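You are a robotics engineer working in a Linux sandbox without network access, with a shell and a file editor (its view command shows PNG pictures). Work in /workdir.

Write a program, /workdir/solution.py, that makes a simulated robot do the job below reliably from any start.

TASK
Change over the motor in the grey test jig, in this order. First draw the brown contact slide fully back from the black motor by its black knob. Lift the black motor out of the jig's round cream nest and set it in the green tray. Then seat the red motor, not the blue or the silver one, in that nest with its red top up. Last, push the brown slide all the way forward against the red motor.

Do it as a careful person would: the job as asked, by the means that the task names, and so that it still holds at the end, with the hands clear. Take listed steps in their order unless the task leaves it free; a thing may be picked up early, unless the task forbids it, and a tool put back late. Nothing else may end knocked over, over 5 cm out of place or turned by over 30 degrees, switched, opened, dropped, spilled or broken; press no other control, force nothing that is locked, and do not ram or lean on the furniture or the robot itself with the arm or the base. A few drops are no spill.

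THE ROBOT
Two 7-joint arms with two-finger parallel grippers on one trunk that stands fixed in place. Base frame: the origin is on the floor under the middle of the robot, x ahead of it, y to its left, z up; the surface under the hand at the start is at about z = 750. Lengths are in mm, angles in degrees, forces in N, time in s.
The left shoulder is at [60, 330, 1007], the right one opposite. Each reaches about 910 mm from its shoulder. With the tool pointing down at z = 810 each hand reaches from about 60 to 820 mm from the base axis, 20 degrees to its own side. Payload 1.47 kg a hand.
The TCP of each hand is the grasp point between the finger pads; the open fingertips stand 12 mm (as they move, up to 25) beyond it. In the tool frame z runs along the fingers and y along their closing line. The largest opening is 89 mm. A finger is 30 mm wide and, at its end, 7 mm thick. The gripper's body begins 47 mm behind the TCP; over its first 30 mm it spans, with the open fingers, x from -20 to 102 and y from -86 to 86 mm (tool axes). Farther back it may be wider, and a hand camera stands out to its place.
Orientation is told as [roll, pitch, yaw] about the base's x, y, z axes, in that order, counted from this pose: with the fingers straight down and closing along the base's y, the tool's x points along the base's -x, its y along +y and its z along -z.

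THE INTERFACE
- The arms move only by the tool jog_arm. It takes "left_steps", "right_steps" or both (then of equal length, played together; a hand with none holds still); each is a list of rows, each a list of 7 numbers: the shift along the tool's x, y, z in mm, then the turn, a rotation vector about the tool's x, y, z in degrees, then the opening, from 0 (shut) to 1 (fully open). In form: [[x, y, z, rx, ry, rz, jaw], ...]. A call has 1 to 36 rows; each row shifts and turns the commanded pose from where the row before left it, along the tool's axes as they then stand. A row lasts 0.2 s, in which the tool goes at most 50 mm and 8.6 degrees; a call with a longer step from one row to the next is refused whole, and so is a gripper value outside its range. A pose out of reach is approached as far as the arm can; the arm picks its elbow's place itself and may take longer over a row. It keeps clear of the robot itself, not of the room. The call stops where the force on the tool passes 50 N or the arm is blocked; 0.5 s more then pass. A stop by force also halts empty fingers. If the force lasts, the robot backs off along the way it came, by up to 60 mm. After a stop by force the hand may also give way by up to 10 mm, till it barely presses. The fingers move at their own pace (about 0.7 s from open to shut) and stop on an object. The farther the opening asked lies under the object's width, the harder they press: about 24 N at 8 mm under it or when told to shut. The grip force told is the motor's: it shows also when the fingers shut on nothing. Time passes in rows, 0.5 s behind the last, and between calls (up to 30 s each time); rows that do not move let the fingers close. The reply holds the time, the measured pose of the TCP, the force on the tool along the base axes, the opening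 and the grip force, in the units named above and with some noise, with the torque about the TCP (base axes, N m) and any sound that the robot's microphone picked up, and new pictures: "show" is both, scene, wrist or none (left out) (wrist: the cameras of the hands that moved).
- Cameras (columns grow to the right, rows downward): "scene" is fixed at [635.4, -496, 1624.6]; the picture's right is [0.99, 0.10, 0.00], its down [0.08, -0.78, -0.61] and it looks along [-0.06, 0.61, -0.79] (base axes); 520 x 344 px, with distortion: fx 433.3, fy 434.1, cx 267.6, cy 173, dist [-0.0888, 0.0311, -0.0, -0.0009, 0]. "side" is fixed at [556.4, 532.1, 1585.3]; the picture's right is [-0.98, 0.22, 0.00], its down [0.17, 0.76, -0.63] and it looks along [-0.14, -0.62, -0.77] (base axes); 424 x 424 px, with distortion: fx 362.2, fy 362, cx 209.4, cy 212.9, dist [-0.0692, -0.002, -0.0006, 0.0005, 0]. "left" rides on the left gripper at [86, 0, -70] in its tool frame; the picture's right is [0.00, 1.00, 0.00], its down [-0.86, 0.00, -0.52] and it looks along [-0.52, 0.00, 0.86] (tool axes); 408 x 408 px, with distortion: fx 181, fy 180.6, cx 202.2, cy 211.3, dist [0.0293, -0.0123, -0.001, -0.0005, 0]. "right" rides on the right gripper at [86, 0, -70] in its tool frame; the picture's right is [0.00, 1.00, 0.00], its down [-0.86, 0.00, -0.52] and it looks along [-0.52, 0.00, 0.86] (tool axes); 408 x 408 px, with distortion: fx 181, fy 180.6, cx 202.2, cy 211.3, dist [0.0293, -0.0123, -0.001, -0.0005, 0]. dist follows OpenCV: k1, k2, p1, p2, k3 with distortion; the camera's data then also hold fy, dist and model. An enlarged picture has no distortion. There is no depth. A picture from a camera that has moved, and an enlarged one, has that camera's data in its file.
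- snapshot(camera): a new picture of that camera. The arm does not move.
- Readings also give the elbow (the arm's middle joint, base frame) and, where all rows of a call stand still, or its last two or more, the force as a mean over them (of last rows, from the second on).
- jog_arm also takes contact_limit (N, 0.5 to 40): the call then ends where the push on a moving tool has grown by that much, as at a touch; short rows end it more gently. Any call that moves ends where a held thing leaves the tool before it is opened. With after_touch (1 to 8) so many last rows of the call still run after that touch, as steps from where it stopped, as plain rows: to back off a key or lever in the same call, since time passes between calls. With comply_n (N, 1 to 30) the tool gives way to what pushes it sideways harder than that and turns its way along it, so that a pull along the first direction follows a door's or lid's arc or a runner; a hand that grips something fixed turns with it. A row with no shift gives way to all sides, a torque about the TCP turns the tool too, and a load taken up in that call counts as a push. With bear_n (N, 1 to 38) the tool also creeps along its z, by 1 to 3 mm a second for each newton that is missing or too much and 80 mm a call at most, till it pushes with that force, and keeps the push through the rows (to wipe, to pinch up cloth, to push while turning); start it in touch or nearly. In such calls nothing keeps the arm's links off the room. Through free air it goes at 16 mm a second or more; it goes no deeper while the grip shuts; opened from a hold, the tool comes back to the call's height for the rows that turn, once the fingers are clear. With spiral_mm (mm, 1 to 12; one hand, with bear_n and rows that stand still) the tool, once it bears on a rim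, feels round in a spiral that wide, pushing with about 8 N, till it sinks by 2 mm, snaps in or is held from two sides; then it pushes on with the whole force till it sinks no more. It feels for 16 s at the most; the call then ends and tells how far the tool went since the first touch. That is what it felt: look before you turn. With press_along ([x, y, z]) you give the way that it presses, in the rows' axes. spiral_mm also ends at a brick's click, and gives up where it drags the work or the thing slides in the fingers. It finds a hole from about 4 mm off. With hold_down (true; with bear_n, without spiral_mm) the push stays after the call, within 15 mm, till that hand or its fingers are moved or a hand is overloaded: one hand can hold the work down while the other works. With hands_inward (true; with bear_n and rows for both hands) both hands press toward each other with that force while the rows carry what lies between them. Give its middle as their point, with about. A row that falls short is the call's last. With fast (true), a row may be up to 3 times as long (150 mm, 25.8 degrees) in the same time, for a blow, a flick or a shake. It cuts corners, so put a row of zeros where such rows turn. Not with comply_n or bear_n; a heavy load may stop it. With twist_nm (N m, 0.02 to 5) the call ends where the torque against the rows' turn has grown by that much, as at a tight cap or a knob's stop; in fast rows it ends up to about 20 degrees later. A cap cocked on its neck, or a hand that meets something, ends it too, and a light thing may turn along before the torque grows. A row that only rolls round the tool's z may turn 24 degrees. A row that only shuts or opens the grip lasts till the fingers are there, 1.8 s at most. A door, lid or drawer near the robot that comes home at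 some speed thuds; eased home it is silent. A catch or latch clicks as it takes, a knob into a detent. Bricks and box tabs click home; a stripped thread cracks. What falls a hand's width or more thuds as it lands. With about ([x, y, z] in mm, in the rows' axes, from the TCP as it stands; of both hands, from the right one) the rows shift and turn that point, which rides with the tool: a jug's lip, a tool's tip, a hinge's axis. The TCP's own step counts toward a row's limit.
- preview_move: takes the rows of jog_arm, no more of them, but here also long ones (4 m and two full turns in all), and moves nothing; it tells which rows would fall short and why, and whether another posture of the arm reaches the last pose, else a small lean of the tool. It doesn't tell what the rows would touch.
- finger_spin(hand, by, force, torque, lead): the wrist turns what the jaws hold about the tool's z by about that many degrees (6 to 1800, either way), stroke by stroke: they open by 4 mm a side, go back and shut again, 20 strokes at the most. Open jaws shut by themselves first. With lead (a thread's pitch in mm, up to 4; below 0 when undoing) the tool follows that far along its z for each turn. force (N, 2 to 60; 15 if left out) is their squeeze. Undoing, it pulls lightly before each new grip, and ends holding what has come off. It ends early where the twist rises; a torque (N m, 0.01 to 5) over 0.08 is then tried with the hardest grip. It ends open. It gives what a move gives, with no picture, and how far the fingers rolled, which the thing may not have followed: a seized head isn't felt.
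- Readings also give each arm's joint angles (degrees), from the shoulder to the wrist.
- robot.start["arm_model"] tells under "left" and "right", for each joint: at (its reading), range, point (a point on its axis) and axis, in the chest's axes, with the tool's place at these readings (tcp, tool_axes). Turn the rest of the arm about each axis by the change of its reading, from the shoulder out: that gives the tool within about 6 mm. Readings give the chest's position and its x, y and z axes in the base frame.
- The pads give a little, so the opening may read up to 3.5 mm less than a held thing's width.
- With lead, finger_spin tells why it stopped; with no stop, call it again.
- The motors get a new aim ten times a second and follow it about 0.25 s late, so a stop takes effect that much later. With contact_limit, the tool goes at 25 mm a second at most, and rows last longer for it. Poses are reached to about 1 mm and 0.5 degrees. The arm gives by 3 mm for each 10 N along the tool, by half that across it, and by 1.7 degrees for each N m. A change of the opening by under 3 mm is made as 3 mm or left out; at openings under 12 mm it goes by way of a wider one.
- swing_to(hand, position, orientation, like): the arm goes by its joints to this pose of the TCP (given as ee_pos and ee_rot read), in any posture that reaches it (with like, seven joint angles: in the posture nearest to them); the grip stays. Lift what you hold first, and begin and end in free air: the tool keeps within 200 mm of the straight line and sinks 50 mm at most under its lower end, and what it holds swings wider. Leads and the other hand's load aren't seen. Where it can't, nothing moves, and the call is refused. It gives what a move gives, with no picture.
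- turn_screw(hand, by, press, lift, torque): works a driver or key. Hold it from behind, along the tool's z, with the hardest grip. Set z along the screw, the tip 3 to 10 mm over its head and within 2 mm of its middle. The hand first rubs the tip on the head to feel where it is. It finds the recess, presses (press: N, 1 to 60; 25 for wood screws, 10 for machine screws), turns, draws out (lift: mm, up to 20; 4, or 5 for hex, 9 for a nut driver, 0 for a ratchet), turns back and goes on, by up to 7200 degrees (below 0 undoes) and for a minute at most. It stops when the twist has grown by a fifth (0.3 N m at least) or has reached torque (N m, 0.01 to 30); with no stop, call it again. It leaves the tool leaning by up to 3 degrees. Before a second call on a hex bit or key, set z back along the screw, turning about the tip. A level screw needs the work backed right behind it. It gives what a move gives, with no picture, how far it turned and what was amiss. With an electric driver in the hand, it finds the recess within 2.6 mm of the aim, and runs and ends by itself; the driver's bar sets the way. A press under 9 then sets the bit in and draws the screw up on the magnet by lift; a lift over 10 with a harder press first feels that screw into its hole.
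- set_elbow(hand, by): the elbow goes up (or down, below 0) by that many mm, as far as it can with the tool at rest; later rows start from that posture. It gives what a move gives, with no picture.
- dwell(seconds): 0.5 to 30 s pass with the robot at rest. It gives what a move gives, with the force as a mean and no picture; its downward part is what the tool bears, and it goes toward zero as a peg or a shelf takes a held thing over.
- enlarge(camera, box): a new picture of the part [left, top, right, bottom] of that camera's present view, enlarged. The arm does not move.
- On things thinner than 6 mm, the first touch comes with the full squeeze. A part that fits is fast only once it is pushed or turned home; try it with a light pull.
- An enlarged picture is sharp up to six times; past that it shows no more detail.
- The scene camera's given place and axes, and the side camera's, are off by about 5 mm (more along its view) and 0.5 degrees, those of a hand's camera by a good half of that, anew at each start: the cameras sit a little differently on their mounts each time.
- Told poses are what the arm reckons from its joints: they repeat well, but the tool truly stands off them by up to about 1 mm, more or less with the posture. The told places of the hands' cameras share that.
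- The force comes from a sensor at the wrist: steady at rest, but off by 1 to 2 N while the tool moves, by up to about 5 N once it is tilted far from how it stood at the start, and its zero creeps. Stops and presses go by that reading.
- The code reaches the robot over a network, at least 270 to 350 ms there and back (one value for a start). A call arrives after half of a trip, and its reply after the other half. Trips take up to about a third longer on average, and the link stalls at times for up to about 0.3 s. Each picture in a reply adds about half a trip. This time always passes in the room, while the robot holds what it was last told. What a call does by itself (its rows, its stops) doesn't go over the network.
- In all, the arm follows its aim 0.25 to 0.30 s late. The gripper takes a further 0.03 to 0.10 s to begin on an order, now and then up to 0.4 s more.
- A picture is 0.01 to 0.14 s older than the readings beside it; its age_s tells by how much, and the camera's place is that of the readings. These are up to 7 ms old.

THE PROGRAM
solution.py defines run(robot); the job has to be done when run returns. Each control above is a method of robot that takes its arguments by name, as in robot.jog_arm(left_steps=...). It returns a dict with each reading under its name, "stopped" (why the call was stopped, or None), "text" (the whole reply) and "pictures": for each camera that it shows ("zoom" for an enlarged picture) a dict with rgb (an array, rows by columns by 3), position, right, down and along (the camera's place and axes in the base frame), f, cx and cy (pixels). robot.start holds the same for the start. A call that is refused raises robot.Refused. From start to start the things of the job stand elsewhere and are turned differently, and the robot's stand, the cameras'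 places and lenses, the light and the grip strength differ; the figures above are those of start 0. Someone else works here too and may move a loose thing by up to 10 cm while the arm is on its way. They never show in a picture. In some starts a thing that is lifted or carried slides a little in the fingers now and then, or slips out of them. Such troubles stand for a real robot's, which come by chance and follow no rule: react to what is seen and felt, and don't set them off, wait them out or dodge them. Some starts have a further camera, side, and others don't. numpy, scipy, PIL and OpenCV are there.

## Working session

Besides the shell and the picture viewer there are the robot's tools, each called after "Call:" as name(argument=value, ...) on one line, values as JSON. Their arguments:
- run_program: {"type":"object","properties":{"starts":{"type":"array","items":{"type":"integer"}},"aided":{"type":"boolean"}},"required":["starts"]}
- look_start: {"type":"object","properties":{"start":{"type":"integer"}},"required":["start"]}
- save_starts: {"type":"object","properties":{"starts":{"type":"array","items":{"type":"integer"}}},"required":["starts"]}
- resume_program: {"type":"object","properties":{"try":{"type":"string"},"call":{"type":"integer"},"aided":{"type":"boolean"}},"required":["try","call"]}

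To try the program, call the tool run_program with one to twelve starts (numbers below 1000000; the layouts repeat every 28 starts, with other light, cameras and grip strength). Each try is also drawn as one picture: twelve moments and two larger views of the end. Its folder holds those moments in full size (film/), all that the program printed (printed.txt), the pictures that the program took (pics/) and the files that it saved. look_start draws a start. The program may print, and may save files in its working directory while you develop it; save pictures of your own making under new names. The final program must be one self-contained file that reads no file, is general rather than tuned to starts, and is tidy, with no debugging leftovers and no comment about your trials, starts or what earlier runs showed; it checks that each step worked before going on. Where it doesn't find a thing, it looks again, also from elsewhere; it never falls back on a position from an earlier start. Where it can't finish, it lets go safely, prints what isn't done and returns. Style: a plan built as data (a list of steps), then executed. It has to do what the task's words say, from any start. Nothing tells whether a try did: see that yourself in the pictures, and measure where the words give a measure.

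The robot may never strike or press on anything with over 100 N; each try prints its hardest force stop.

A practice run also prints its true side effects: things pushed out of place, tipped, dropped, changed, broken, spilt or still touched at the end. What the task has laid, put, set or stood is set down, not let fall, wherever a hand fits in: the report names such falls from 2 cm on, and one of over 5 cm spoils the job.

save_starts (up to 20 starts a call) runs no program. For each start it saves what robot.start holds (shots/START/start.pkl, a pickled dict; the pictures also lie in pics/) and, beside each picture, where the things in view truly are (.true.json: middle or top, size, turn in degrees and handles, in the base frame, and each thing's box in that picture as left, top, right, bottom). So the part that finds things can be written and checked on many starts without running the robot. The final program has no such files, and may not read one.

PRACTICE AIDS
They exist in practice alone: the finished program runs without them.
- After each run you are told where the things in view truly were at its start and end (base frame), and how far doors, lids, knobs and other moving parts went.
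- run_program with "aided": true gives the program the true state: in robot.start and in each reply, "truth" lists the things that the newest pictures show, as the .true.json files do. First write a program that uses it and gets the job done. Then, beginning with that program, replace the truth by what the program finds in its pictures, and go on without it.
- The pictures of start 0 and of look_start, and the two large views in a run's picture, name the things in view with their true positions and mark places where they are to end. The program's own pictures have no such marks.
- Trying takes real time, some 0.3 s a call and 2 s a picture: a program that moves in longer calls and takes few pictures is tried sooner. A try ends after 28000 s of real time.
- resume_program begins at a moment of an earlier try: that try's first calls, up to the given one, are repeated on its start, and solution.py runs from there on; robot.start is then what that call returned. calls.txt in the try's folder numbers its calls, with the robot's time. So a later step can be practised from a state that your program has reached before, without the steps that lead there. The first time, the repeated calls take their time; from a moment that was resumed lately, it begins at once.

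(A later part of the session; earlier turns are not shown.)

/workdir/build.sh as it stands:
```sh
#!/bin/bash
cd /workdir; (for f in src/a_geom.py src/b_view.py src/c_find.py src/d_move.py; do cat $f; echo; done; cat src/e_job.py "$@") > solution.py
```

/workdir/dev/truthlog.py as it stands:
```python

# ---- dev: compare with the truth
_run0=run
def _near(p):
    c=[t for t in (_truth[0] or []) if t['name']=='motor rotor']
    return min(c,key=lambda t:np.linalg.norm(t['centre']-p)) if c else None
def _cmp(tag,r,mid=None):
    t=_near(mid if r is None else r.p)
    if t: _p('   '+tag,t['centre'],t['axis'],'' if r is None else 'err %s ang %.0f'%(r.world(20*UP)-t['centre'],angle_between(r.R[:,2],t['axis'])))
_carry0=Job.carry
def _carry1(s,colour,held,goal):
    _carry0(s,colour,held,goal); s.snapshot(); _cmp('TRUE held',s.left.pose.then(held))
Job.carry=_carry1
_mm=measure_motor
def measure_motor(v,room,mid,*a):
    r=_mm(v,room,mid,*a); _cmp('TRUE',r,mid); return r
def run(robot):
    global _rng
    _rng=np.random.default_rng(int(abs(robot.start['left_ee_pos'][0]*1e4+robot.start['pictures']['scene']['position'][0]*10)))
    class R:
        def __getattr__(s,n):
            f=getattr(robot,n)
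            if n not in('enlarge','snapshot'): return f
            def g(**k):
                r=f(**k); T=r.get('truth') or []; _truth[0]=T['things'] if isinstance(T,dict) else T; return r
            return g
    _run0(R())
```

Call:
run_program(starts=[1009,2018,3030,4043,5060,6071,7063,8073,9082,10097])

```text
start 1009: the program ran to its end; ended at 242 s after 105 calls; force stops 0; side effects: none; picture: runs/025_start1009/film.png
truly, at the start (base frame, mm): run test jig contact slide middle [565.0, -80.0, 815.0], slid to 36.0 (shut 0.0, open 36.0); nutless brushless motor middle [546.0, -30.0, 802.0], turned -90.0 degrees; tested motor tray top [828.0, -52.0, 754.0], turned 117.0 degrees; nutless brushless motor middle [416.0, 135.0, 758.0], turned -96.0 degrees; run test jig nest top [565.0, -30.0, 797.0], turned -90.0 degrees; motor rotor middle [435.0, 133.0, 774.0], turned to 0.0 degrees (shut 0.0, open 360.0); motor rotor middle [522.0, 192.0, 774.0], turned to 0.0 degrees (shut 0.0, open 360.0); untested motor tray middle [460.0, 162.0, 757.0], turned -90.0 degrees; motor rotor middle [524.0, 129.0, 774.0], turned to 0.0 degrees (shut 0.0, open 360.0); nutless brushless motor middle [503.0, 192.0, 758.0], turned -91.0 degrees; run test jig throttle dial middle [460.0, -190.0, 798.0], turned to 0.0 degrees (shut 0.0, open 150.0); nutless brushless motor middle [505.0, 127.0, 758.0], turned -85.0 degrees; motor rotor middle [565.0, -30.0, 817.0], turned to 0.0 degrees (shut 0.0, open 360.0); motor tray pack middle [508.0, 400.0, 715.0], turned -90.0 degrees; spare test lead middle [767.0, -260.0, 1117.0], turned -90.0 degrees; spare test lead middle [767.0, -290.0, 1107.0], turned -90.0 degrees
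truly, at the end (base frame, mm): run test jig contact slide middle [565.0, -80.0, 815.0], slid to 36.0 (shut 0.0, open 36.0); nutless brushless motor middle [809.0, -57.0, 759.0], turned -79.0 degrees; tested motor tray top [828.0, -52.0, 754.0], turned 117.0 degrees; nutless brushless motor middle [547.0, -30.0, 802.0], turned -91.0 degrees; run test jig nest top [565.0, -30.0, 797.0], turned -90.0 degrees; motor rotor middle [522.0, 192.0, 774.0], turned to -0.0 degrees (shut 0.0, open 360.0); untested motor tray middle [460.0, 162.0, 757.0], turned -90.0 degrees; nutless brushless motor middle [503.0, 192.0, 758.0], turned -91.0 degrees; motor rotor middle [524.0, 129.0, 774.0], turned to 0.0 degrees (shut 0.0, open 360.0); nutless brushless motor middle [505.0, 127.0, 758.0], turned -85.0 degrees; motor tray pack middle [508.0, 400.0, 715.0], turned -90.0 degrees; clip lead middle [382.0, -397.0, 729.0]; clip lead middle [371.0, -382.0, 726.0]; clip lead middle [362.0, -370.0, 725.0]; run test jig throttle dial middle [460.0, -190.0, 798.0], turned to 0.0 degrees (shut 0.0, open 150.0); motor rotor middle [565.0, -31.0, 817.0], turned to 1.1 degrees (shut 0.0, open 360.0)
truly, parts that move: run test jig contact slide slides from 0 (shut) to 36 (open) mm: 36 at the start, -0 to 36 on the way, 36 at the end; motor rotor turns from 0 (shut) to 360 (open) degrees: 0 at the start, 0 to 0 on the way, 0 at the end; motor rotor turns from 0 (shut) to 360 (open) degrees: 0 at the start, 0 to 0 on the way, -0 at the end; motor rotor turns from 0 (shut) to 360 (open) degrees: 0 at the start, 0 to 0 on the way, 0 at the end; run test jig throttle dial turns from 0 (shut) to 150 (open) degrees: 0 at the start, 0 to 0 on the way, 0 at the end; motor rotor turns from 0 (shut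) to 360 (open) degrees: 0 at the start, 0 to 0 on the way, -0 at the end; motor rotor turns from 0 (shut) to 360 (open) degrees: -0 at the start, -0 to -0 on the way, -0 at the end; motor rotor turns from 0 (shut) to 360 (open) degrees: -0.6 at the start, -0.6 to -0.6 on the way, -0.6 at the end
Done: find the jig
Done: draw the slide back
Done: set the black motor in the green tray
Done: seat the red motor in the nest
Done: push the slide forward
Done: take the hands clear

start 2018: the program ran to its end; ended at 237 s after 104 calls; force stops 0; side effects: none; picture: runs/025_start2018/film.png
truly, at the start (base frame, mm): run test jig contact slide middle [565.0, -80.0, 815.0], slid to 36.0 (shut 0.0, open 36.0); nutless brushless motor middle [546.0, -30.0, 802.0], turned -90.0 degrees; tested motor tray top [792.0, -50.0, 754.0], turned 77.0 degrees; nutless brushless motor middle [416.0, 135.0, 758.0], turned -96.0 degrees; run test jig nest top [565.0, -30.0, 797.0], turned -90.0 degrees; motor rotor middle [435.0, 133.0, 774.0], turned to 0.0 degrees (shut 0.0, open 360.0); run test jig throttle dial middle [460.0, -190.0, 798.0], turned to 0.0 degrees (shut 0.0, open 150.0); motor rotor middle [522.0, 192.0, 774.0], turned to 0.0 degrees (shut 0.0, open 360.0); motor rotor middle [524.0, 129.0, 774.0], turned to 0.0 degrees (shut 0.0, open 360.0); untested motor tray middle [460.0, 162.0, 757.0], turned -90.0 degrees; nutless brushless motor middle [503.0, 192.0, 758.0], turned -91.0 degrees; nutless brushless motor middle [505.0, 127.0, 758.0], turned -85.0 degrees; spare test lead middle [767.0, -260.0, 1117.0], turned -90.0 degrees; spare test lead middle [767.0, -290.0, 1107.0], turned -90.0 degrees; motor rotor middle [565.0, -30.0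, 817.0], turned to 0.0 degrees (shut 0.0, open 360.0); spare test lead middle [767.0, -320.0, 1097.0], turned -90.0 degrees
truly, at the end (base frame, mm): run test jig contact slide middle [565.0, -80.0, 815.0], slid to 36.0 (shut 0.0, open 36.0); nutless brushless motor middle [772.0, -46.0, 759.0], turned -90.0 degrees; tested motor tray top [792.0, -50.0, 754.0], turned 77.0 degrees; nutless brushless motor middle [547.0, -30.0, 802.0], turned -92.0 degrees; run test jig nest top [565.0, -30.0, 797.0], turned -90.0 degrees; motor rotor middle [522.0, 192.0, 774.0], turned to 0.0 degrees (shut 0.0, open 360.0); untested motor tray middle [460.0, 162.0, 757.0], turned -90.0 degrees; nutless brushless motor middle [503.0, 192.0, 758.0], turned -91.0 degrees; motor rotor middle [524.0, 129.0, 774.0], turned to 0.0 degrees (shut 0.0, open 360.0); nutless brushless motor middle [505.0, 127.0, 758.0], turned -85.0 degrees; motor tray pack middle [508.0, 400.0, 715.0], turned -90.0 degrees; clip lead middle [382.0, -397.0, 729.0]; clip lead middle [371.0, -382.0, 726.0]; clip lead middle [362.0, -370.0, 725.0]; run test jig throttle dial middle [460.0, -190.0, 798.0], turned to 0.0 degrees (shut 0.0, open 150.0); motor rotor middle [566.0, -30.0, 817.0], turned to 1.6 degrees (shut 0.0, open 360.0)
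truly, parts that move: run test jig contact slide slides from 0 (shut) to 36 (open) mm: 36 at the start, -0 to 36 on the way, 36 at the end; motor rotor turns from 0 (shut) to 360 (open) degrees: 0 at the start, 0 to 0 on the way, -0 at the end; run test jig throttle dial turns from 0 (shut) to 150 (open) degrees: 0 at the start, 0 to 0 on the way, 0 at the end; motor rotor turns from 0 (shut) to 360 (open) degrees: 0 at the start, 0 to 0 on the way, 0 at the end; motor rotor turns from 0 (shut) to 360 (open) degrees: 0 at the start, 0 to 0 on the way, 0 at the end; motor rotor turns from 0 (shut) to 360 (open) degrees: 0 at the start, 0 to 0 on the way, 0 at the end; motor rotor turns from 0 (shut) to 360 (open) degrees: 0 at the start, 0 to 0 on the way, 0 at the end; motor rotor turns from 0 (shut) to 360 (open) degrees: 0 at the start, 0 to 0 on the way, 0 at the end
Done: find the jig
Done: draw the slide back
Done: set the black motor in the green tray
Done: seat the red motor in the nest
Done: push the slide forward
Done: take the hands clear

start 3030: the program ran to its end; ended at 248 s after 110 calls; force stops 0; side effects: none; picture: runs/025_start3030/film.png
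truly, at the start (base frame, mm): run test jig contact slide middle [565.0, -30.0, 815.0], slid to 36.0 (shut 0.0, open 36.0); nutless brushless motor middle [546.0, 20.0, 802.0], turned -90.0 degrees; tested motor tray top [846.0, -9.0, 754.0], turned -26.0 degrees; nutless brushless motor middle [416.0, 185.0, 758.0], turned -96.0 degrees; run test jig nest top [565.0, 20.0, 797.0], turned -90.0 degrees; run test jig throttle dial middle [460.0, -140.0, 798.0], turned to 0.0 degrees (shut 0.0, open 150.0); motor rotor middle [435.0, 183.0, 774.0], turned to 0.0 degrees (shut 0.0, open 360.0); motor rotor middle [524.0, 179.0, 774.0], turned to 0.0 degrees (shut 0.0, open 360.0); motor rotor middle [522.0, 242.0, 774.0], turned to 0.0 degrees (shut 0.0, open 360.0); untested motor tray middle [460.0, 212.0, 757.0], turned -90.0 degrees; nutless brushless motor middle [505.0, 177.0, 758.0], turned -85.0 degrees; motor rotor middle [565.0, 20.0, 817.0], turned to 0.0 degrees (shut 0.0, open 360.0); nutless brushless motor middle [503.0, 242.0, 758.0], turned -91.0 degrees; clip lead middle [362.0, -320.0, 725.0]; clip lead middle [371.0, -332.0, 726.0]; clip lead middle [382.0, -347.0, 729.0]
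truly, at the end (base frame, mm): run test jig contact slide middle [565.0, -30.0, 815.0], slid to 36.0 (shut 0.0, open 36.0); nutless brushless motor middle [828.0, -7.0, 759.0], turned -87.0 degrees; tested motor tray top [846.0, -9.0, 754.0], turned -26.0 degrees; nutless brushless motor middle [547.0, 19.0, 802.0], turned -89.0 degrees; run test jig nest top [565.0, 20.0, 797.0], turned -90.0 degrees; untested motor tray middle [460.0, 212.0, 757.0], turned -90.0 degrees; motor rotor middle [522.0, 242.0, 774.0], turned to 0.0 degrees (shut 0.0, open 360.0); motor rotor middle [524.0, 179.0, 774.0], turned to 0.0 degrees (shut 0.0, open 360.0); nutless brushless motor middle [503.0, 242.0, 758.0], turned -91.0 degrees; nutless brushless motor middle [505.0, 177.0, 758.0], turned -85.0 degrees; clip lead middle [382.0, -347.0, 729.0]; clip lead middle [371.0, -332.0, 726.0]; motor tray pack middle [508.0, 450.0, 715.0], turned -90.0 degrees; motor rotor middle [566.0, 20.0, 817.0], turned to -2.1 degrees (shut 0.0, open 360.0); clip lead middle [362.0, -320.0, 725.0]; run test jig throttle dial middle [460.0, -140.0, 798.0], turned to 0.0 degrees (shut 0.0, open 150.0)
truly, parts that move: run test jig contact slide slides from 0 (shut) to 36 (open) mm: 36 at the start, -0 to 36 on the way, 36 at the end; run test jig throttle dial turns from 0 (shut) to 150 (open) degrees: 0 at the start, 0 to 0 on the way, 0 at the end; motor rotor turns from 0 (shut) to 360 (open) degrees: 0 at the start, 0 to 0 on the way, 0 at the end; motor rotor turns from 0 (shut) to 360 (open) degrees: 0 at the start, 0 to 0 on the way, 0 at the end; motor rotor turns from 0 (shut) to 360 (open) degrees: 0 at the start, 0 to 0 on the way, 0 at the end; motor rotor turns from 0 (shut) to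 360 (open) degrees: 0 at the start, -1.7 to 0.1 on the way, -1.7 at the end; motor rotor turns from 0 (shut) to 360 (open) degrees: 0.1 at the start, 0.1 to 0.1 on the way, 0.1 at the end; motor rotor turns from 0 (shut) to 360 (open) degrees: 0.1 at the start, 0.1 to 0.1 on the way, 0.1 at the end
Done: find the jig
Done: draw the slide back
Done: set the black motor in the green tray
Done: seat the red motor in the nest
Done: push the slide forward
Done: take the hands clear

start 4043: the program ran to its end; ended at 230 s after 105 calls; force stops 0; side effects: none; picture: runs/025_start4043/film.png
truly, at the start (base frame, mm): run test jig contact slide middle [615.0, -80.0, 815.0], slid to 36.0 (shut 0.0, open 36.0); nutless brushless motor middle [596.0, -30.0, 802.0], turned -90.0 degrees; tested motor tray top [841.0, -58.0, 754.0], turned -20.0 degrees; nutless brushless motor middle [466.0, 135.0, 758.0], turned -96.0 degrees; run test jig nest top [615.0, -30.0, 797.0], turned -90.0 degrees; run test jig throttle dial middle [510.0, -190.0, 798.0], turned to 0.0 degrees (shut 0.0, open 150.0); motor rotor middle [615.0, -30.0, 817.0], turned to 0.0 degrees (shut 0.0, open 360.0); motor rotor middle [485.0, 133.0, 774.0], turned to 0.0 degrees (shut 0.0, open 360.0); untested motor tray middle [510.0, 162.0, 757.0], turned -90.0 degrees; spare test lead middle [817.0, -260.0, 1117.0], turned -90.0 degrees; motor rotor middle [574.0, 129.0, 774.0], turned to 0.0 degrees (shut 0.0, open 360.0); motor rotor middle [572.0, 192.0, 774.0], turned to 0.0 degrees (shut 0.0, open 360.0); clip lead middle [412.0, -370.0, 725.0]; spare test lead middle [817.0, -290.0, 1107.0], turned -90.0 degrees; clip lead middle [421.0, -382.0, 726.0]; nutless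 brushless motor middle [555.0, 127.0, 758.0], turned -85.0 degrees
truly, at the end (base frame, mm): run test jig contact slide middle [615.0, -80.0, 815.0], slid to 36.0 (shut 0.0, open 36.0); nutless brushless motor middle [815.0, -63.0, 759.0], turned -42.0 degrees; tested motor tray top [841.0, -58.0, 754.0], turned -20.0 degrees; nutless brushless motor middle [597.0, -30.0, 802.0], turned -91.0 degrees; run test jig nest top [615.0, -30.0, 797.0], turned -90.0 degrees; untested motor tray middle [510.0, 162.0, 757.0], turned -90.0 degrees; motor rotor middle [572.0, 192.0, 774.0], turned to -0.0 degrees (shut 0.0, open 360.0); nutless brushless motor middle [553.0, 192.0, 758.0], turned -91.0 degrees; motor rotor middle [574.0, 129.0, 774.0], turned to -0.0 degrees (shut 0.0, open 360.0); nutless brushless motor middle [555.0, 127.0, 758.0], turned -85.0 degrees; motor tray pack middle [558.0, 400.0, 715.0], turned -90.0 degrees; clip lead middle [412.0, -370.0, 725.0]; clip lead middle [421.0, -382.0, 726.0]; clip lead middle [432.0, -397.0, 729.0]; run test jig throttle dial middle [510.0, -190.0, 798.0], turned to 0.0 degrees (shut 0.0, open 150.0); motor rotor middle [616.0, -31.0, 817.0], turned to 1.1 degrees (shut 0.0, open 360.0)
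truly, parts that move: run test jig contact slide slides from 0 (shut) to 36 (open) mm: 36 at the start, -0 to 36 on the way, 36 at the end; run test jig throttle dial turns from 0 (shut) to 150 (open) degrees: 0 at the start, 0 to 0 on the way, 0 at the end; motor rotor turns from 0 (shut) to 360 (open) degrees: 0 at the start, 0 to 0 on the way, 0 at the end; motor rotor turns from 0 (shut) to 360 (open) degrees: 0 at the start, 0 to 0 on the way, -0 at the end; motor rotor turns from 0 (shut) to 360 (open) degrees: 0 at the start, 0 to 0 on the way, -0 at the end; motor rotor turns from 0 (shut) to 360 (open) degrees: 0 at the start, 0 to 0 on the way, -0 at the end; motor rotor turns from 0 (shut) to 360 (open) degrees: 0.7 at the start, 0.7 to 0.7 on the way, 0.7 at the end; motor rotor turns from 0 (shut) to 360 (open) degrees: 0.4 at the start, 0.4 to 0.4 on the way, 0.4 at the end
Done: find the jig
Done: draw the slide back
Done: set the black motor in the green tray
Done: seat the red motor in the nest
Done: push the slide forward
Done: take the hands clear

start 5060: the program ran to its end; ended at 237 s after 103 calls; force stops 0; side effects: none; picture: runs/025_start5060/film.png
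truly, at the start (base frame, mm): run test jig contact slide middle [615.0, -80.0, 815.0], slid to 36.0 (shut 0.0, open 36.0); nutless brushless motor middle [596.0, -30.0, 802.0], turned -90.0 degrees; tested motor tray top [840.0, -53.0, 754.0], turned 36.0 degrees; nutless brushless motor middle [466.0, 135.0, 758.0], turned -96.0 degrees; run test jig nest top [615.0, -30.0, 797.0], turned -90.0 degrees; motor rotor middle [485.0, 133.0, 774.0], turned to 0.0 degrees (shut 0.0, open 360.0); run test jig throttle dial middle [510.0, -190.0, 798.0], turned to 0.0 degrees (shut 0.0, open 150.0); untested motor tray middle [510.0, 162.0, 757.0], turned -90.0 degrees; motor rotor middle [574.0, 129.0, 774.0], turned to 0.0 degrees (shut 0.0, open 360.0); motor rotor middle [572.0, 192.0, 774.0], turned to 0.0 degrees (shut 0.0, open 360.0); nutless brushless motor middle [555.0, 127.0, 758.0], turned -85.0 degrees; nutless brushless motor middle [553.0, 192.0, 758.0], turned -91.0 degrees; motor rotor middle [615.0, -30.0, 817.0], turned to 0.0 degrees (shut 0.0, open 360.0); clip lead middle [412.0, -370.0, 725.0]; clip lead middle [421.0, -382.0, 726.0]; clip lead middle [432.0, -397.0, 729.0]
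truly, at the end (base frame, mm): run test jig contact slide middle [615.0, -80.0, 815.0], slid to 36.0 (shut 0.0, open 36.0); nutless brushless motor middle [814.0, -38.0, 759.0], turned -86.0 degrees; tested motor tray top [840.0, -53.0, 754.0], turned 36.0 degrees; nutless brushless motor middle [597.0, -30.0, 802.0], turned -92.0 degrees; run test jig nest top [615.0, -30.0, 797.0], turned -90.0 degrees; untested motor tray middle [510.0, 162.0, 757.0], turned -90.0 degrees; motor rotor middle [572.0, 192.0, 774.0], turned to -0.0 degrees (shut 0.0, open 360.0); nutless brushless motor middle [553.0, 192.0, 758.0], turned -91.0 degrees; motor rotor middle [574.0, 129.0, 774.0], turned to -0.0 degrees (shut 0.0, open 360.0); nutless brushless motor middle [555.0, 127.0, 758.0], turned -85.0 degrees; motor tray pack middle [558.0, 400.0, 715.0], turned -90.0 degrees; clip lead middle [412.0, -370.0, 725.0]; clip lead middle [421.0, -382.0, 726.0]; clip lead middle [432.0, -397.0, 729.0]; run test jig throttle dial middle [510.0, -190.0, 798.0], turned to 0.0 degrees (shut 0.0, open 150.0); motor rotor middle [616.0, -30.0, 817.0], turned to 0.6 degrees (shut 0.0, open 360.0)
truly, parts that move: run test jig contact slide slides from 0 (shut) to 36 (open) mm: 36 at the start, -0 to 36 on the way, 36 at the end; motor rotor turns from 0 (shut) to 360 (open) degrees: 0 at the start, 0 to 0 on the way, 0 at the end; run test jig throttle dial turns from 0 (shut) to 150 (open) degrees: 0 at the start, 0 to 0 on the way, 0 at the end; motor rotor turns from 0 (shut) to 360 (open) degrees: 0 at the start, 0 to 0 on the way, -0 at the end; motor rotor turns from 0 (shut) to 360 (open) degrees: 0 at the start, 0 to 0 on the way, -0 at the end; motor rotor turns from 0 (shut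) to 360 (open) degrees: 0 at the start, 0 to 0 on the way, 0 at the end; motor rotor turns from 0 (shut) to 360 (open) degrees: 0.2 at the start, 0.2 to 0.2 on the way, 0.2 at the end; motor rotor turns from 0 (shut) to 360 (open) degrees: 0.2 at the start, 0.2 to 0.2 on the way, 0.2 at the end
Done: find the jig
Done: draw the slide back
Done: set the black motor in the green tray
Done: seat the red motor in the nest
Done: push the slide forward
Done: take the hands clear

start 6071: the program ran to its end; ended at 224 s after 103 calls; force stops 0; side effects: none; picture: runs/025_start6071/film.png
truly, at the start (base frame, mm): run test jig contact slide middle [565.0, -80.0, 815.0], slid to 36.0 (shut 0.0, open 36.0); nutless brushless motor middle [546.0, -30.0, 802.0], turned -90.0 degrees; tested motor tray top [819.0, -50.0, 754.0], turned 158.0 degrees; nutless brushless motor middle [416.0, 135.0, 758.0], turned -96.0 degrees; run test jig nest top [565.0, -30.0, 797.0], turned -90.0 degrees; run test jig throttle dial middle [460.0, -190.0, 798.0], turned to 0.0 degrees (shut 0.0, open 150.0); motor rotor middle [435.0, 133.0, 774.0], turned to 0.0 degrees (shut 0.0, open 360.0); motor rotor middle [524.0, 129.0, 774.0], turned to 0.0 degrees (shut 0.0, open 360.0); spare test lead middle [767.0, -260.0, 1117.0], turned -90.0 degrees; untested motor tray middle [460.0, 162.0, 757.0], turned -90.0 degrees; spare test lead middle [767.0, -290.0, 1107.0], turned -90.0 degrees; spare test lead middle [767.0, -320.0, 1097.0], turned -90.0 degrees; motor rotor middle [565.0, -30.0, 817.0], turned to 0.0 degrees (shut 0.0, open 360.0); motor rotor middle [522.0, 192.0, 774.0], turned to 0.0 degrees (shut 0.0, open 360.0); nutless brushless motor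 middle [505.0, 127.0, 758.0], turned -85.0 degrees; spare test lead middle [767.0, -350.0, 1087.0], turned -90.0 degrees
truly, at the end (base frame, mm): run test jig contact slide middle [565.0, -80.0, 815.0], slid to 36.0 (shut 0.0, open 36.0); nutless brushless motor middle [800.0, -48.0, 759.0], turned -83.0 degrees; tested motor tray top [819.0, -50.0, 754.0], turned 158.0 degrees; nutless brushless motor middle [546.0, -30.0, 802.0], turned -90.0 degrees; run test jig nest top [565.0, -30.0, 797.0], turned -90.0 degrees; motor rotor middle [522.0, 192.0, 774.0], turned to -0.0 degrees (shut 0.0, open 360.0); untested motor tray middle [460.0, 162.0, 757.0], turned -90.0 degrees; nutless brushless motor middle [503.0, 192.0, 758.0], turned -91.0 degrees; motor rotor middle [524.0, 129.0, 774.0], turned to -0.0 degrees (shut 0.0, open 360.0); nutless brushless motor middle [505.0, 127.0, 758.0], turned -85.0 degrees; motor tray pack middle [508.0, 400.0, 715.0], turned -90.0 degrees; clip lead middle [382.0, -397.0, 729.0]; clip lead middle [371.0, -382.0, 726.0]; clip lead middle [362.0, -370.0, 725.0]; run test jig throttle dial middle [460.0, -190.0, 798.0], turned to 0.0 degrees (shut 0.0, open 150.0); motor rotor middle [565.0, -30.0, 817.0], turned to -0.7 degrees (shut 0.0, open 360.0)
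truly, parts that move: run test jig contact slide slides from 0 (shut) to 36 (open) mm: 36 at the start, -0 to 36 on the way, 36 at the end; run test jig throttle dial turns from 0 (shut) to 150 (open) degrees: 0 at the start, 0 to 0 on the way, 0 at the end; motor rotor turns from 0 (shut) to 360 (open) degrees: 0 at the start, 0 to 0 on the way, 0 at the end; motor rotor turns from 0 (shut) to 360 (open) degrees: 0 at the start, 0 to 0 on the way, -0 at the end; motor rotor turns from 0 (shut) to 360 (open) degrees: 0 at the start, -0.7 to 0.1 on the way, -0.7 at the end; motor rotor turns from 0 (shut) to 360 (open) degrees: 0 at the start, 0 to 0 on the way, -0 at the end; motor rotor turns from 0 (shut) to 360 (open) degrees: 0.1 at the start, 0.1 to 0.1 on the way, 0.1 at the end; motor rotor turns from 0 (shut) to 360 (open) degrees: -0.4 at the start, -0.4 to -0.4 on the way, -0.4 at the end
Done: find the jig
Done: draw the slide back
Done: set the black motor in the green tray
Done: seat the red motor in the nest
Done: push the slide forward
Done: take the hands clear

start 7063: the program ran to its end; ended at 878 s after 423 calls; force stops 0; side effects: none; picture: runs/025_start7063/film.png
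truly, at the start (base frame, mm): run test jig contact slide middle [565.0, -30.0, 815.0], slid to 36.0 (shut 0.0, open 36.0); nutless brushless motor middle [546.0, 20.0, 802.0], turned -90.0 degrees; tested motor tray top [835.0, 175.0, 754.0], turned 0.0 degrees; nutless brushless motor middle [416.0, 185.0, 758.0], turned -96.0 degrees; run test jig nest top [565.0, 20.0, 797.0], turned -90.0 degrees; motor rotor middle [435.0, 183.0, 774.0], turned to 0.0 degrees (shut 0.0, open 360.0); motor rotor middle [524.0, 179.0, 774.0], turned to 0.0 degrees (shut 0.0, open 360.0); motor rotor middle [522.0, 242.0, 774.0], turned to 0.0 degrees (shut 0.0, open 360.0); untested motor tray middle [460.0, 212.0, 757.0], turned -90.0 degrees; run test jig throttle dial middle [460.0, -140.0, 798.0], turned to 0.0 degrees (shut 0.0, open 150.0); nutless brushless motor middle [505.0, 177.0, 758.0], turned -85.0 degrees; nutless brushless motor middle [503.0, 242.0, 758.0], turned -91.0 degrees; motor rotor middle [565.0, 20.0, 817.0], turned to 0.0 degrees (shut 0.0, open 360.0); motor tray pack middle [508.0, 450.0, 715.0], turned -90.0 degrees; spare test lead middle [767.0, -210.0, 1117.0], turned -90.0 degrees; spare test lead middle [767.0, -240.0, 1107.0], turned -90.0 degrees
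truly, at the end (base frame, mm): run test jig contact slide middle [565.0, -30.0, 815.0], slid to 36.0 (shut 0.0, open 36.0); nutless brushless motor middle [817.0, 169.0, 759.0], turned -61.0 degrees; tested motor tray top [835.0, 175.0, 754.0], turned 0.0 degrees; nutless brushless motor middle [547.0, 21.0, 802.0], turned -93.0 degrees; run test jig nest top [565.0, 20.0, 797.0], turned -90.0 degrees; untested motor tray middle [461.0, 220.0, 757.0], turned -90.0 degrees; motor rotor middle [524.0, 250.0, 774.0], turned to 0.0 degrees (shut 0.0, open 360.0); motor rotor middle [524.0, 187.0, 774.0], turned to -0.0 degrees (shut 0.0, open 360.0); nutless brushless motor middle [505.0, 250.0, 758.0], turned -91.0 degrees; nutless brushless motor middle [505.0, 185.0, 758.0], turned -85.0 degrees; clip lead middle [382.0, -347.0, 729.0]; motor tray pack middle [508.0, 450.0, 715.0], turned -90.0 degrees; clip lead middle [371.0, -332.0, 726.0]; motor rotor middle [566.0, 20.0, 817.0], turned to 68.0 degrees (shut 0.0, open 360.0); clip lead middle [362.0, -320.0, 725.0]; run test jig throttle dial middle [460.0, -140.0, 798.0], turned to 0.0 degrees (shut 0.0, open 150.0)
truly, parts that move: run test jig contact slide slides from 0 (shut) to 36 (open) mm: 36 at the start, -0 to 36 on the way, 36 at the end; motor rotor turns from 0 (shut) to 360 (open) degrees: 0 at the start, 0 to 0.1 on the way, 0.1 at the end; motor rotor turns from 0 (shut) to 360 (open) degrees: 0 at the start, 0 to 0 on the way, -0 at the end; motor rotor turns from 0 (shut) to 360 (open) degrees: 0 at the start, 0 to 0 on the way, -0 at the end; run test jig throttle dial turns from 0 (shut) to 150 (open) degrees: 0 at the start, 0 to 0 on the way, 0 at the end; motor rotor turns from 0 (shut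) to 360 (open) degrees: 0 at the start, 0 to 0 on the way, -0 at the end; motor rotor turns from 0 (shut) to 360 (open) degrees: -0.1 at the start, -0.1 to -0.1 on the way, -0.1 at the end; motor rotor turns from 0 (shut) to 360 (open) degrees: 24.5 at the start, 24.5 to 24.5 on the way, 24.5 at the end
Done: find the jig
Done: draw the slide back
  a move ended early: stopped in row 9 (left hand): the held thing left the tool; the commanded pose is now the measured one
  the black motor is no longer where it was
  the fingers missed the black motor
Done: set the black motor in the green tray
  a move ended early: stopped in row 10 (left hand): the held thing left the tool; the commanded pose is now the measured one
  a move ended early: stopped in row 10 (left hand): the held thing left the tool; the commanded pose is now the measured one
  the hand cannot get at the red motor and its place
  the red motor does not sit in the nest
Done: seat the red motor in the nest
Done: push the slide forward
Done: take the hands clear

start 8073: the program ran to its end; ended at 244 s after 104 calls; force stops 0; side effects: none; picture: runs/025_start8073/film.png
truly, at the start (base frame, mm): run test jig contact slide middle [565.0, -80.0, 815.0], slid to 36.0 (shut 0.0, open 36.0); nutless brushless motor middle [546.0, -30.0, 802.0], turned -90.0 degrees; tested motor tray top [881.0, -36.0, 754.0], turned 102.0 degrees; nutless brushless motor middle [416.0, 135.0, 758.0], turned -96.0 degrees; run test jig nest top [565.0, -30.0, 797.0], turned -90.0 degrees; run test jig throttle dial middle [460.0, -190.0, 798.0], turned to 0.0 degrees (shut 0.0, open 150.0); motor rotor middle [565.0, -30.0, 817.0], turned to 0.0 degrees (shut 0.0, open 360.0); motor rotor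 middle [435.0, 133.0, 774.0], turned to 0.0 degrees (shut 0.0, open 360.0); motor rotor middle [522.0, 192.0, 774.0], turned to 0.0 degrees (shut 0.0, open 360.0); motor rotor middle [524.0, 129.0, 774.0], turned to 0.0 degrees (shut 0.0, open 360.0); untested motor tray middle [460.0, 162.0, 757.0], turned -90.0 degrees; nutless brushless motor middle [503.0, 192.0, 758.0], turned -91.0 degrees; nutless brushless motor middle [505.0, 127.0, 758.0], turned -85.0 degrees; clip lead middle [362.0, -370.0, 725.0]; clip lead middle [371.0, -382.0, 726.0]; clip lead middle [382.0, -397.0, 729.0]
truly, at the end (base frame, mm): run test jig contact slide middle [565.0, -80.0, 815.0], slid to 36.0 (shut 0.0, open 36.0); nutless brushless motor middle [836.0, 3.0, 759.0], turned -78.0 degrees; tested motor tray top [881.0, -36.0, 754.0], turned 102.0 degrees; nutless brushless motor middle [547.0, -29.0, 802.0], turned -93.0 degrees; run test jig nest top [565.0, -30.0, 797.0], turned -90.0 degrees; motor rotor middle [522.0, 192.0, 774.0], turned to 0.0 degrees (shut 0.0, open 360.0); untested motor tray middle [460.0, 162.0, 757.0], turned -90.0 degrees; nutless brushless motor middle [503.0, 192.0, 758.0], turned -91.0 degrees; motor rotor middle [524.0, 129.0, 774.0], turned to 0.0 degrees (shut 0.0, open 360.0); nutless brushless motor middle [505.0, 127.0, 758.0], turned -85.0 degrees; motor tray pack middle [508.0, 400.0, 715.0], turned -90.0 degrees; clip lead middle [382.0, -397.0, 729.0]; clip lead middle [371.0, -382.0, 726.0]; clip lead middle [362.0, -370.0, 725.0]; run test jig throttle dial middle [460.0, -190.0, 798.0], turned to 0.0 degrees (shut 0.0, open 150.0); motor rotor middle [566.0, -30.0, 817.0], turned to 1.5 degrees (shut 0.0, open 360.0)
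truly, parts that move: run test jig contact slide slides from 0 (shut) to 36 (open) mm: 36 at the start, -0 to 36 on the way, 36 at the end; run test jig throttle dial turns from 0 (shut) to 150 (open) degrees: 0 at the start, 0 to 0 on the way, 0 at the end; motor rotor turns from 0 (shut) to 360 (open) degrees: 0 at the start, 0 to 0 on the way, -0 at the end; motor rotor turns from 0 (shut) to 360 (open) degrees: 0 at the start, 0 to 0 on the way, 0 at the end; motor rotor turns from 0 (shut) to 360 (open) degrees: 0 at the start, 0 to 0 on the way, 0 at the end; motor rotor turns from 0 (shut) to 360 (open) degrees: 0 at the start, 0 to 0 on the way, 0 at the end; motor rotor turns from 0 (shut) to 360 (open) degrees: -0 at the start, -0 to -0 on the way, -0 at the end; motor rotor turns from 0 (shut) to 360 (open) degrees: -0.7 at the start, -0.7 to -0.7 on the way, -0.7 at the end
Done: find the jig
Done: draw the slide back
Done: set the black motor in the green tray
Done: seat the red motor in the nest
Done: push the slide forward
Done: take the hands clear

start 9082: the program ran to its end; ended at 239 s after 105 calls; force stops 0; side effects: none; picture: runs/025_start9082/film.png
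truly, at the start (base frame, mm): run test jig contact slide middle [515.0, -130.0, 815.0], slid to 36.0 (shut 0.0, open 36.0); nutless brushless motor middle [496.0, -80.0, 802.0], turned -90.0 degrees; tested motor tray top [846.0, -83.0, 754.0], turned -174.0 degrees; nutless brushless motor middle [366.0, 85.0, 758.0], turned -96.0 degrees; run test jig nest top [515.0, -80.0, 797.0], turned -90.0 degrees; run test jig throttle dial middle [410.0, -240.0, 798.0], turned to 0.0 degrees (shut 0.0, open 150.0); motor rotor middle [515.0, -80.0, 817.0], turned to 0.0 degrees (shut 0.0, open 360.0); spare test lead middle [717.0, -310.0, 1117.0], turned -90.0 degrees; spare test lead middle [717.0, -340.0, 1107.0], turned -90.0 degrees; motor rotor middle [385.0, 83.0, 774.0], turned to 0.0 degrees (shut 0.0, open 360.0); spare test lead middle [717.0, -370.0, 1097.0], turned -90.0 degrees; motor rotor middle [472.0, 142.0, 774.0], turned to 0.0 degrees (shut 0.0, open 360.0); motor rotor middle [474.0, 79.0, 774.0], turned to 0.0 degrees (shut 0.0, open 360.0); untested motor tray middle [410.0, 112.0, 757.0], turned -90.0 degrees; spare test lead middle [717.0, -400.0, 1087.0], turned -90.0 degrees; nutless brushless motor middle [453.0, 142.0, 758.0], turned -91.0 degrees
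truly, at the end (base frame, mm): run test jig contact slide middle [515.0, -130.0, 815.0], slid to 36.0 (shut 0.0, open 36.0); nutless brushless motor middle [809.0, -59.0, 759.0], turned -71.0 degrees; tested motor tray top [846.0, -83.0, 754.0], turned -174.0 degrees; nutless brushless motor middle [497.0, -80.0, 802.0], turned -89.0 degrees; run test jig nest top [515.0, -80.0, 797.0], turned -90.0 degrees; motor rotor middle [472.0, 142.0, 774.0], turned to 0.0 degrees (shut 0.0, open 360.0); motor tray pack middle [458.0, 350.0, 715.0], turned -90.0 degrees; nutless brushless motor middle [453.0, 142.0, 758.0], turned -91.0 degrees; untested motor tray middle [410.0, 112.0, 757.0], turned -90.0 degrees; motor rotor middle [474.0, 79.0, 774.0], turned to 0.0 degrees (shut 0.0, open 360.0); run test jig throttle dial middle [410.0, -240.0, 798.0], turned to 0.0 degrees (shut 0.0, open 150.0); nutless brushless motor middle [455.0, 77.0, 758.0], turned -85.0 degrees; clip lead middle [332.0, -447.0, 729.0]; clip lead middle [312.0, -420.0, 725.0]; clip lead middle [321.0, -432.0, 726.0]; motor rotor middle [516.0, -80.0, 817.0], turned to -0.7 degrees (shut 0.0, open 360.0)
truly, parts that move: run test jig contact slide slides from 0 (shut) to 36 (open) mm: 36 at the start, -0 to 36 on the way, 36 at the end; run test jig throttle dial turns from 0 (shut) to 150 (open) degrees: 0 at the start, 0 to 0 on the way, 0 at the end; motor rotor turns from 0 (shut) to 360 (open) degrees: 0 at the start, 0 to 0 on the way, -0 at the end; motor rotor turns from 0 (shut) to 360 (open) degrees: 0 at the start, 0 to 0 on the way, 0 at the end; motor rotor turns from 0 (shut) to 360 (open) degrees: 0 at the start, 0 to 0 on the way, 0 at the end; motor rotor turns from 0 (shut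) to 360 (open) degrees: 0 at the start, 0 to 0 on the way, 0 at the end; motor rotor turns from 0 (shut) to 360 (open) degrees: -0 at the start, -0 to 0.2 on the way, 0.2 at the end; motor rotor turns from 0 (shut) to 360 (open) degrees: 0.4 at the start, 0.4 to 0.4 on the way, 0.4 at the end
Done: find the jig
Done: draw the slide back
Done: set the black motor in the green tray
Done: seat the red motor in the nest
Done: push the slide forward
Done: take the hands clear

start 10097: the program ran to its end; ended at 232 s after 103 calls; force stops 0; side effects: none; picture: runs/025_start10097/film.png
truly, at the start (base frame, mm): run test jig contact slide middle [515.0, -30.0, 815.0], slid to 36.0 (shut 0.0, open 36.0); nutless brushless motor middle [496.0, 20.0, 802.0], turned -90.0 degrees; tested motor tray top [857.0, 44.0, 754.0], turned 73.0 degrees; nutless brushless motor middle [366.0, 185.0, 758.0], turned -96.0 degrees; run test jig nest top [515.0, 20.0, 797.0], turned -90.0 degrees; run test jig throttle dial middle [410.0, -140.0, 798.0], turned to 0.0 degrees (shut 0.0, open 150.0); spare test lead middle [717.0, -210.0, 1117.0], turned -90.0 degrees; spare test lead middle [717.0, -240.0, 1107.0], turned -90.0 degrees; motor rotor middle [515.0, 20.0, 817.0], turned to 0.0 degrees (shut 0.0, open 360.0); spare test lead middle [717.0, -270.0, 1097.0], turned -90.0 degrees; motor rotor middle [385.0, 183.0, 774.0], turned to 0.0 degrees (shut 0.0, open 360.0); motor rotor middle [474.0, 179.0, 774.0], turned to 0.0 degrees (shut 0.0, open 360.0); motor rotor middle [472.0, 242.0, 774.0], turned to 0.0 degrees (shut 0.0, open 360.0); spare test lead middle [717.0, -300.0, 1087.0], turned -90.0 degrees; nutless brushless motor middle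 [455.0, 177.0, 758.0], turned -85.0 degrees; untested motor tray middle [410.0, 212.0, 757.0], turned -90.0 degrees
truly, at the end (base frame, mm): run test jig contact slide middle [515.0, -30.0, 815.0], slid to 36.0 (shut 0.0, open 36.0); nutless brushless motor middle [840.0, 43.0, 759.0], turned -76.0 degrees; tested motor tray top [857.0, 44.0, 754.0], turned 73.0 degrees; nutless brushless motor middle [497.0, 20.0, 802.0], turned -91.0 degrees; run test jig nest top [515.0, 20.0, 797.0], turned -90.0 degrees; motor rotor middle [472.0, 242.0, 774.0], turned to 0.0 degrees (shut 0.0, open 360.0); motor rotor middle [474.0, 179.0, 774.0], turned to 0.0 degrees (shut 0.0, open 360.0); untested motor tray middle [410.0, 212.0, 757.0], turned -90.0 degrees; nutless brushless motor middle [453.0, 242.0, 758.0], turned -91.0 degrees; nutless brushless motor middle [455.0, 177.0, 758.0], turned -85.0 degrees; motor rotor middle [516.0, 19.0, 817.0], turned to 0.1 degrees (shut 0.0, open 360.0); motor tray pack middle [458.0, 450.0, 715.0], turned -90.0 degrees; clip lead middle [332.0, -347.0, 729.0]; clip lead middle [321.0, -332.0, 726.0]; clip lead middle [312.0, -320.0, 725.0]; run test jig throttle dial middle [410.0, -140.0, 798.0], turned to 0.0 degrees (shut 0.0, open 150.0)
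truly, parts that move: run test jig contact slide slides from 0 (shut) to 36 (open) mm: 36 at the start, -0 to 36 on the way, 36 at the end; run test jig throttle dial turns from 0 (shut) to 150 (open) degrees: 0 at the start, 0 to 0 on the way, 0 at the end; motor rotor turns from 0 (shut) to 360 (open) degrees: 0 at the start, 0 to 0.1 on the way, 0.1 at the end; motor rotor turns from 0 (shut) to 360 (open) degrees: 0 at the start, 0 to 0 on the way, 0 at the end; motor rotor turns from 0 (shut) to 360 (open) degrees: 0 at the start, 0 to 0 on the way, 0 at the end; motor rotor turns from 0 (shut) to 360 (open) degrees: 0 at the start, 0 to 0 on the way, 0 at the end; motor rotor turns from 0 (shut) to 360 (open) degrees: 0.2 at the start, 0.2 to 0.2 on the way, 0.2 at the end; motor rotor turns from 0 (shut) to 360 (open) degrees: 0.2 at the start, -1 to 0.2 on the way, -1 at the end
Done: find the jig
Done: draw the slide back
Done: set the black motor in the green tray
Done: seat the red motor in the nest
Done: push the slide forward
Done: take the hands clear
```

View /workdir/runs/025_start7063/film.png

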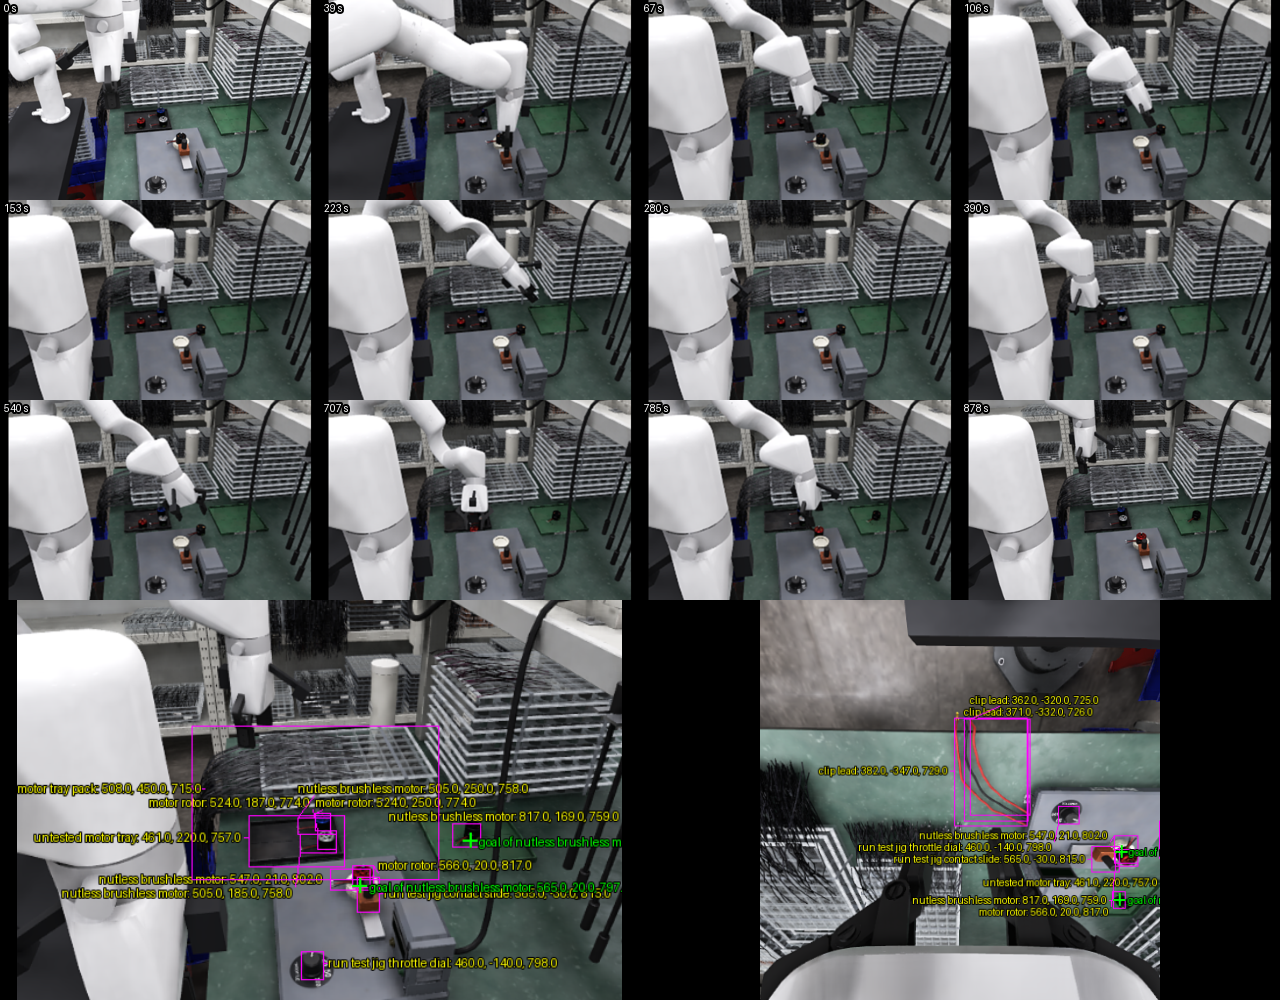

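```bash
cd /workdir && cp solution.py dev/solution_v3_10of10.py && cp -r src dev/src_v3 && ls runs/025_start7063/pics | wc -l; awk '{print $4}' runs/025_start7063/calls.txt | sort | uniq -c; awk '{printf "%s:%s ", $1, substr($4,1,3)}' runs/025_start7063/calls.txt | sed 's/[0-9]*:jog //g' | fold -w 220; cat dev/tr.py
```

```text
254
    102 enlarge
    228 jog_arm
      8 preview_move
     64 set_elbow
     21 snapshot
3:sna 5:enl 7:enl 9:enl 20:set 22:enl 24:enl 26:sna 28:enl 29:set 31:enl 33:enl 34:pre 36:set 38:enl 47:sna 49:enl 51:enl 53:enl 55:sna 57:sna 59:enl 61:enl 63:enl 65:enl 67:enl 69:enl 71:enl 72:set 74:enl 75:set 77:enl 
79:sna 80:set 82:sna 83:set 85:enl 86:set 88:enl 89:set 91:enl 92:set 94:enl 95:set 97:enl 98:set 100:enl 101:pre 103:set 105:enl 106:set 109:sna 111:enl 112:set 114:enl 115:set 117:enl 118:set 120:sna 121:set 123:sna 12
4:set 126:enl 128:enl 130:enl 131:set 133:enl 135:enl 136:set 138:enl 139:set 141:enl 143:enl 145:enl 147:sna 148:set 150:sna 152:enl 154:enl 156:enl 157:set 159:enl 160:set 162:enl 163:set 165:enl 166:pre 169:enl 176:sn
a 178:enl 179:set 181:enl 182:set 184:enl 185:set 187:sna 188:set 190:sna 191:set 193:enl 195:enl 196:set 198:enl 199:set 201:enl 203:enl 205:enl 206:set 208:enl 210:enl 212:enl 213:set 215:sna 217:sna 219:enl 221:enl 22
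3:enl 225:enl 226:set 228:enl 229:set 231:enl 232:set 234:enl 235:set 237:enl 238:set 240:enl 241:set 243:sna 244:set 246:sna 247:set 249:enl 250:set 252:enl 254:enl 255:pre 258:enl 263:sna 270:enl 272:enl 274:enl 276:sn
a 278:enl 279:set 281:enl 282:set 284:enl 285:pre 287:set 289:enl 296:set 299:enl 300:set 302:enl 303:set 305:enl 306:pre 308:set 310:enl 316:set 319:enl 320:set 322:enl 323:set 325:enl 326:set 328:enl 329:set 331:enl 33
2:set 334:enl 335:pre 338:enl 370:enl 371:set 373:enl 374:set 376:enl 377:set 379:enl 380:set 382:enl 384:enl 385:pre 388:enl 399:enl 401:enl 403:enl 404:set 417:enl 418:set 420:enl 421:set import sys,re
for d in sys.argv[1:]:
    print('==',d); k=''; prev=''; nf=0; out=[]
    for l in open('/workdir/runs/%s/trace.txt'%d):
        l=re.sub(r'\s+',' ',l.strip()); l=re.sub(r'(\d)\.\d*(?=[ \]>,)]|$)',r'\1',l) if not l.startswith(('TRUE','feel')) else l; l=l.replace('[ ','[').replace(' ]',']')
        if re.match(r'k\d',l): k=l.split()[0]; continue
        if l.startswith('measure_motor'): out.append(k+' M '+l.split('->')[1])
        elif l.startswith('TRUE'):
            l=l.replace('.0,',',').replace('.0]',']')
            m=re.search(r'err \[(.*)\] ang (\d+)',l)
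            if not m or max(abs(float(x)) for x in m[1].split())>2.5 or int(m[2])>6: out[-1]+=' '+l
        elif l.startswith('can_reach'): nf+='False' in l
        elif l.startswith('choose_way'): out.append('  way(%d refused) '%nf+l.split('->')[-1][:110]); nf=0
        elif l.startswith('feel') and ('6.00)' in l or '4.00)' in l): out[-1]+=' feel '+l.split('->')[1].split()[0]
        elif l.startswith('grip (.. 20'): out[-1]+=' gap '+l.split('gap')[1].split()[0]
        elif l.startswith('fit_held'):
            a=re.findall(r'<(\[[^\]]*\]) z>[-\d]*/(\d+)',l); out[-1]+=' %s held %s>%s q%s'%(k,'/'.join(a[1]),'/'.join(a[2]),'')
        elif l.startswith(('STOP','PRACTICE','FAIL')): out.append('  '+l.replace('the commanded pose is now the measured one','')[:190])
    for a,b in zip(['']*2+out,out):
        print(b)
```

```bash
cd /workdir && sed -i 's/^Job.carry=_carry1/#Job.carry=_carry1/' dev/truthlog.py && ./build.sh dev/trace.py dev/truthlog.py
```

```text
(no output)
```

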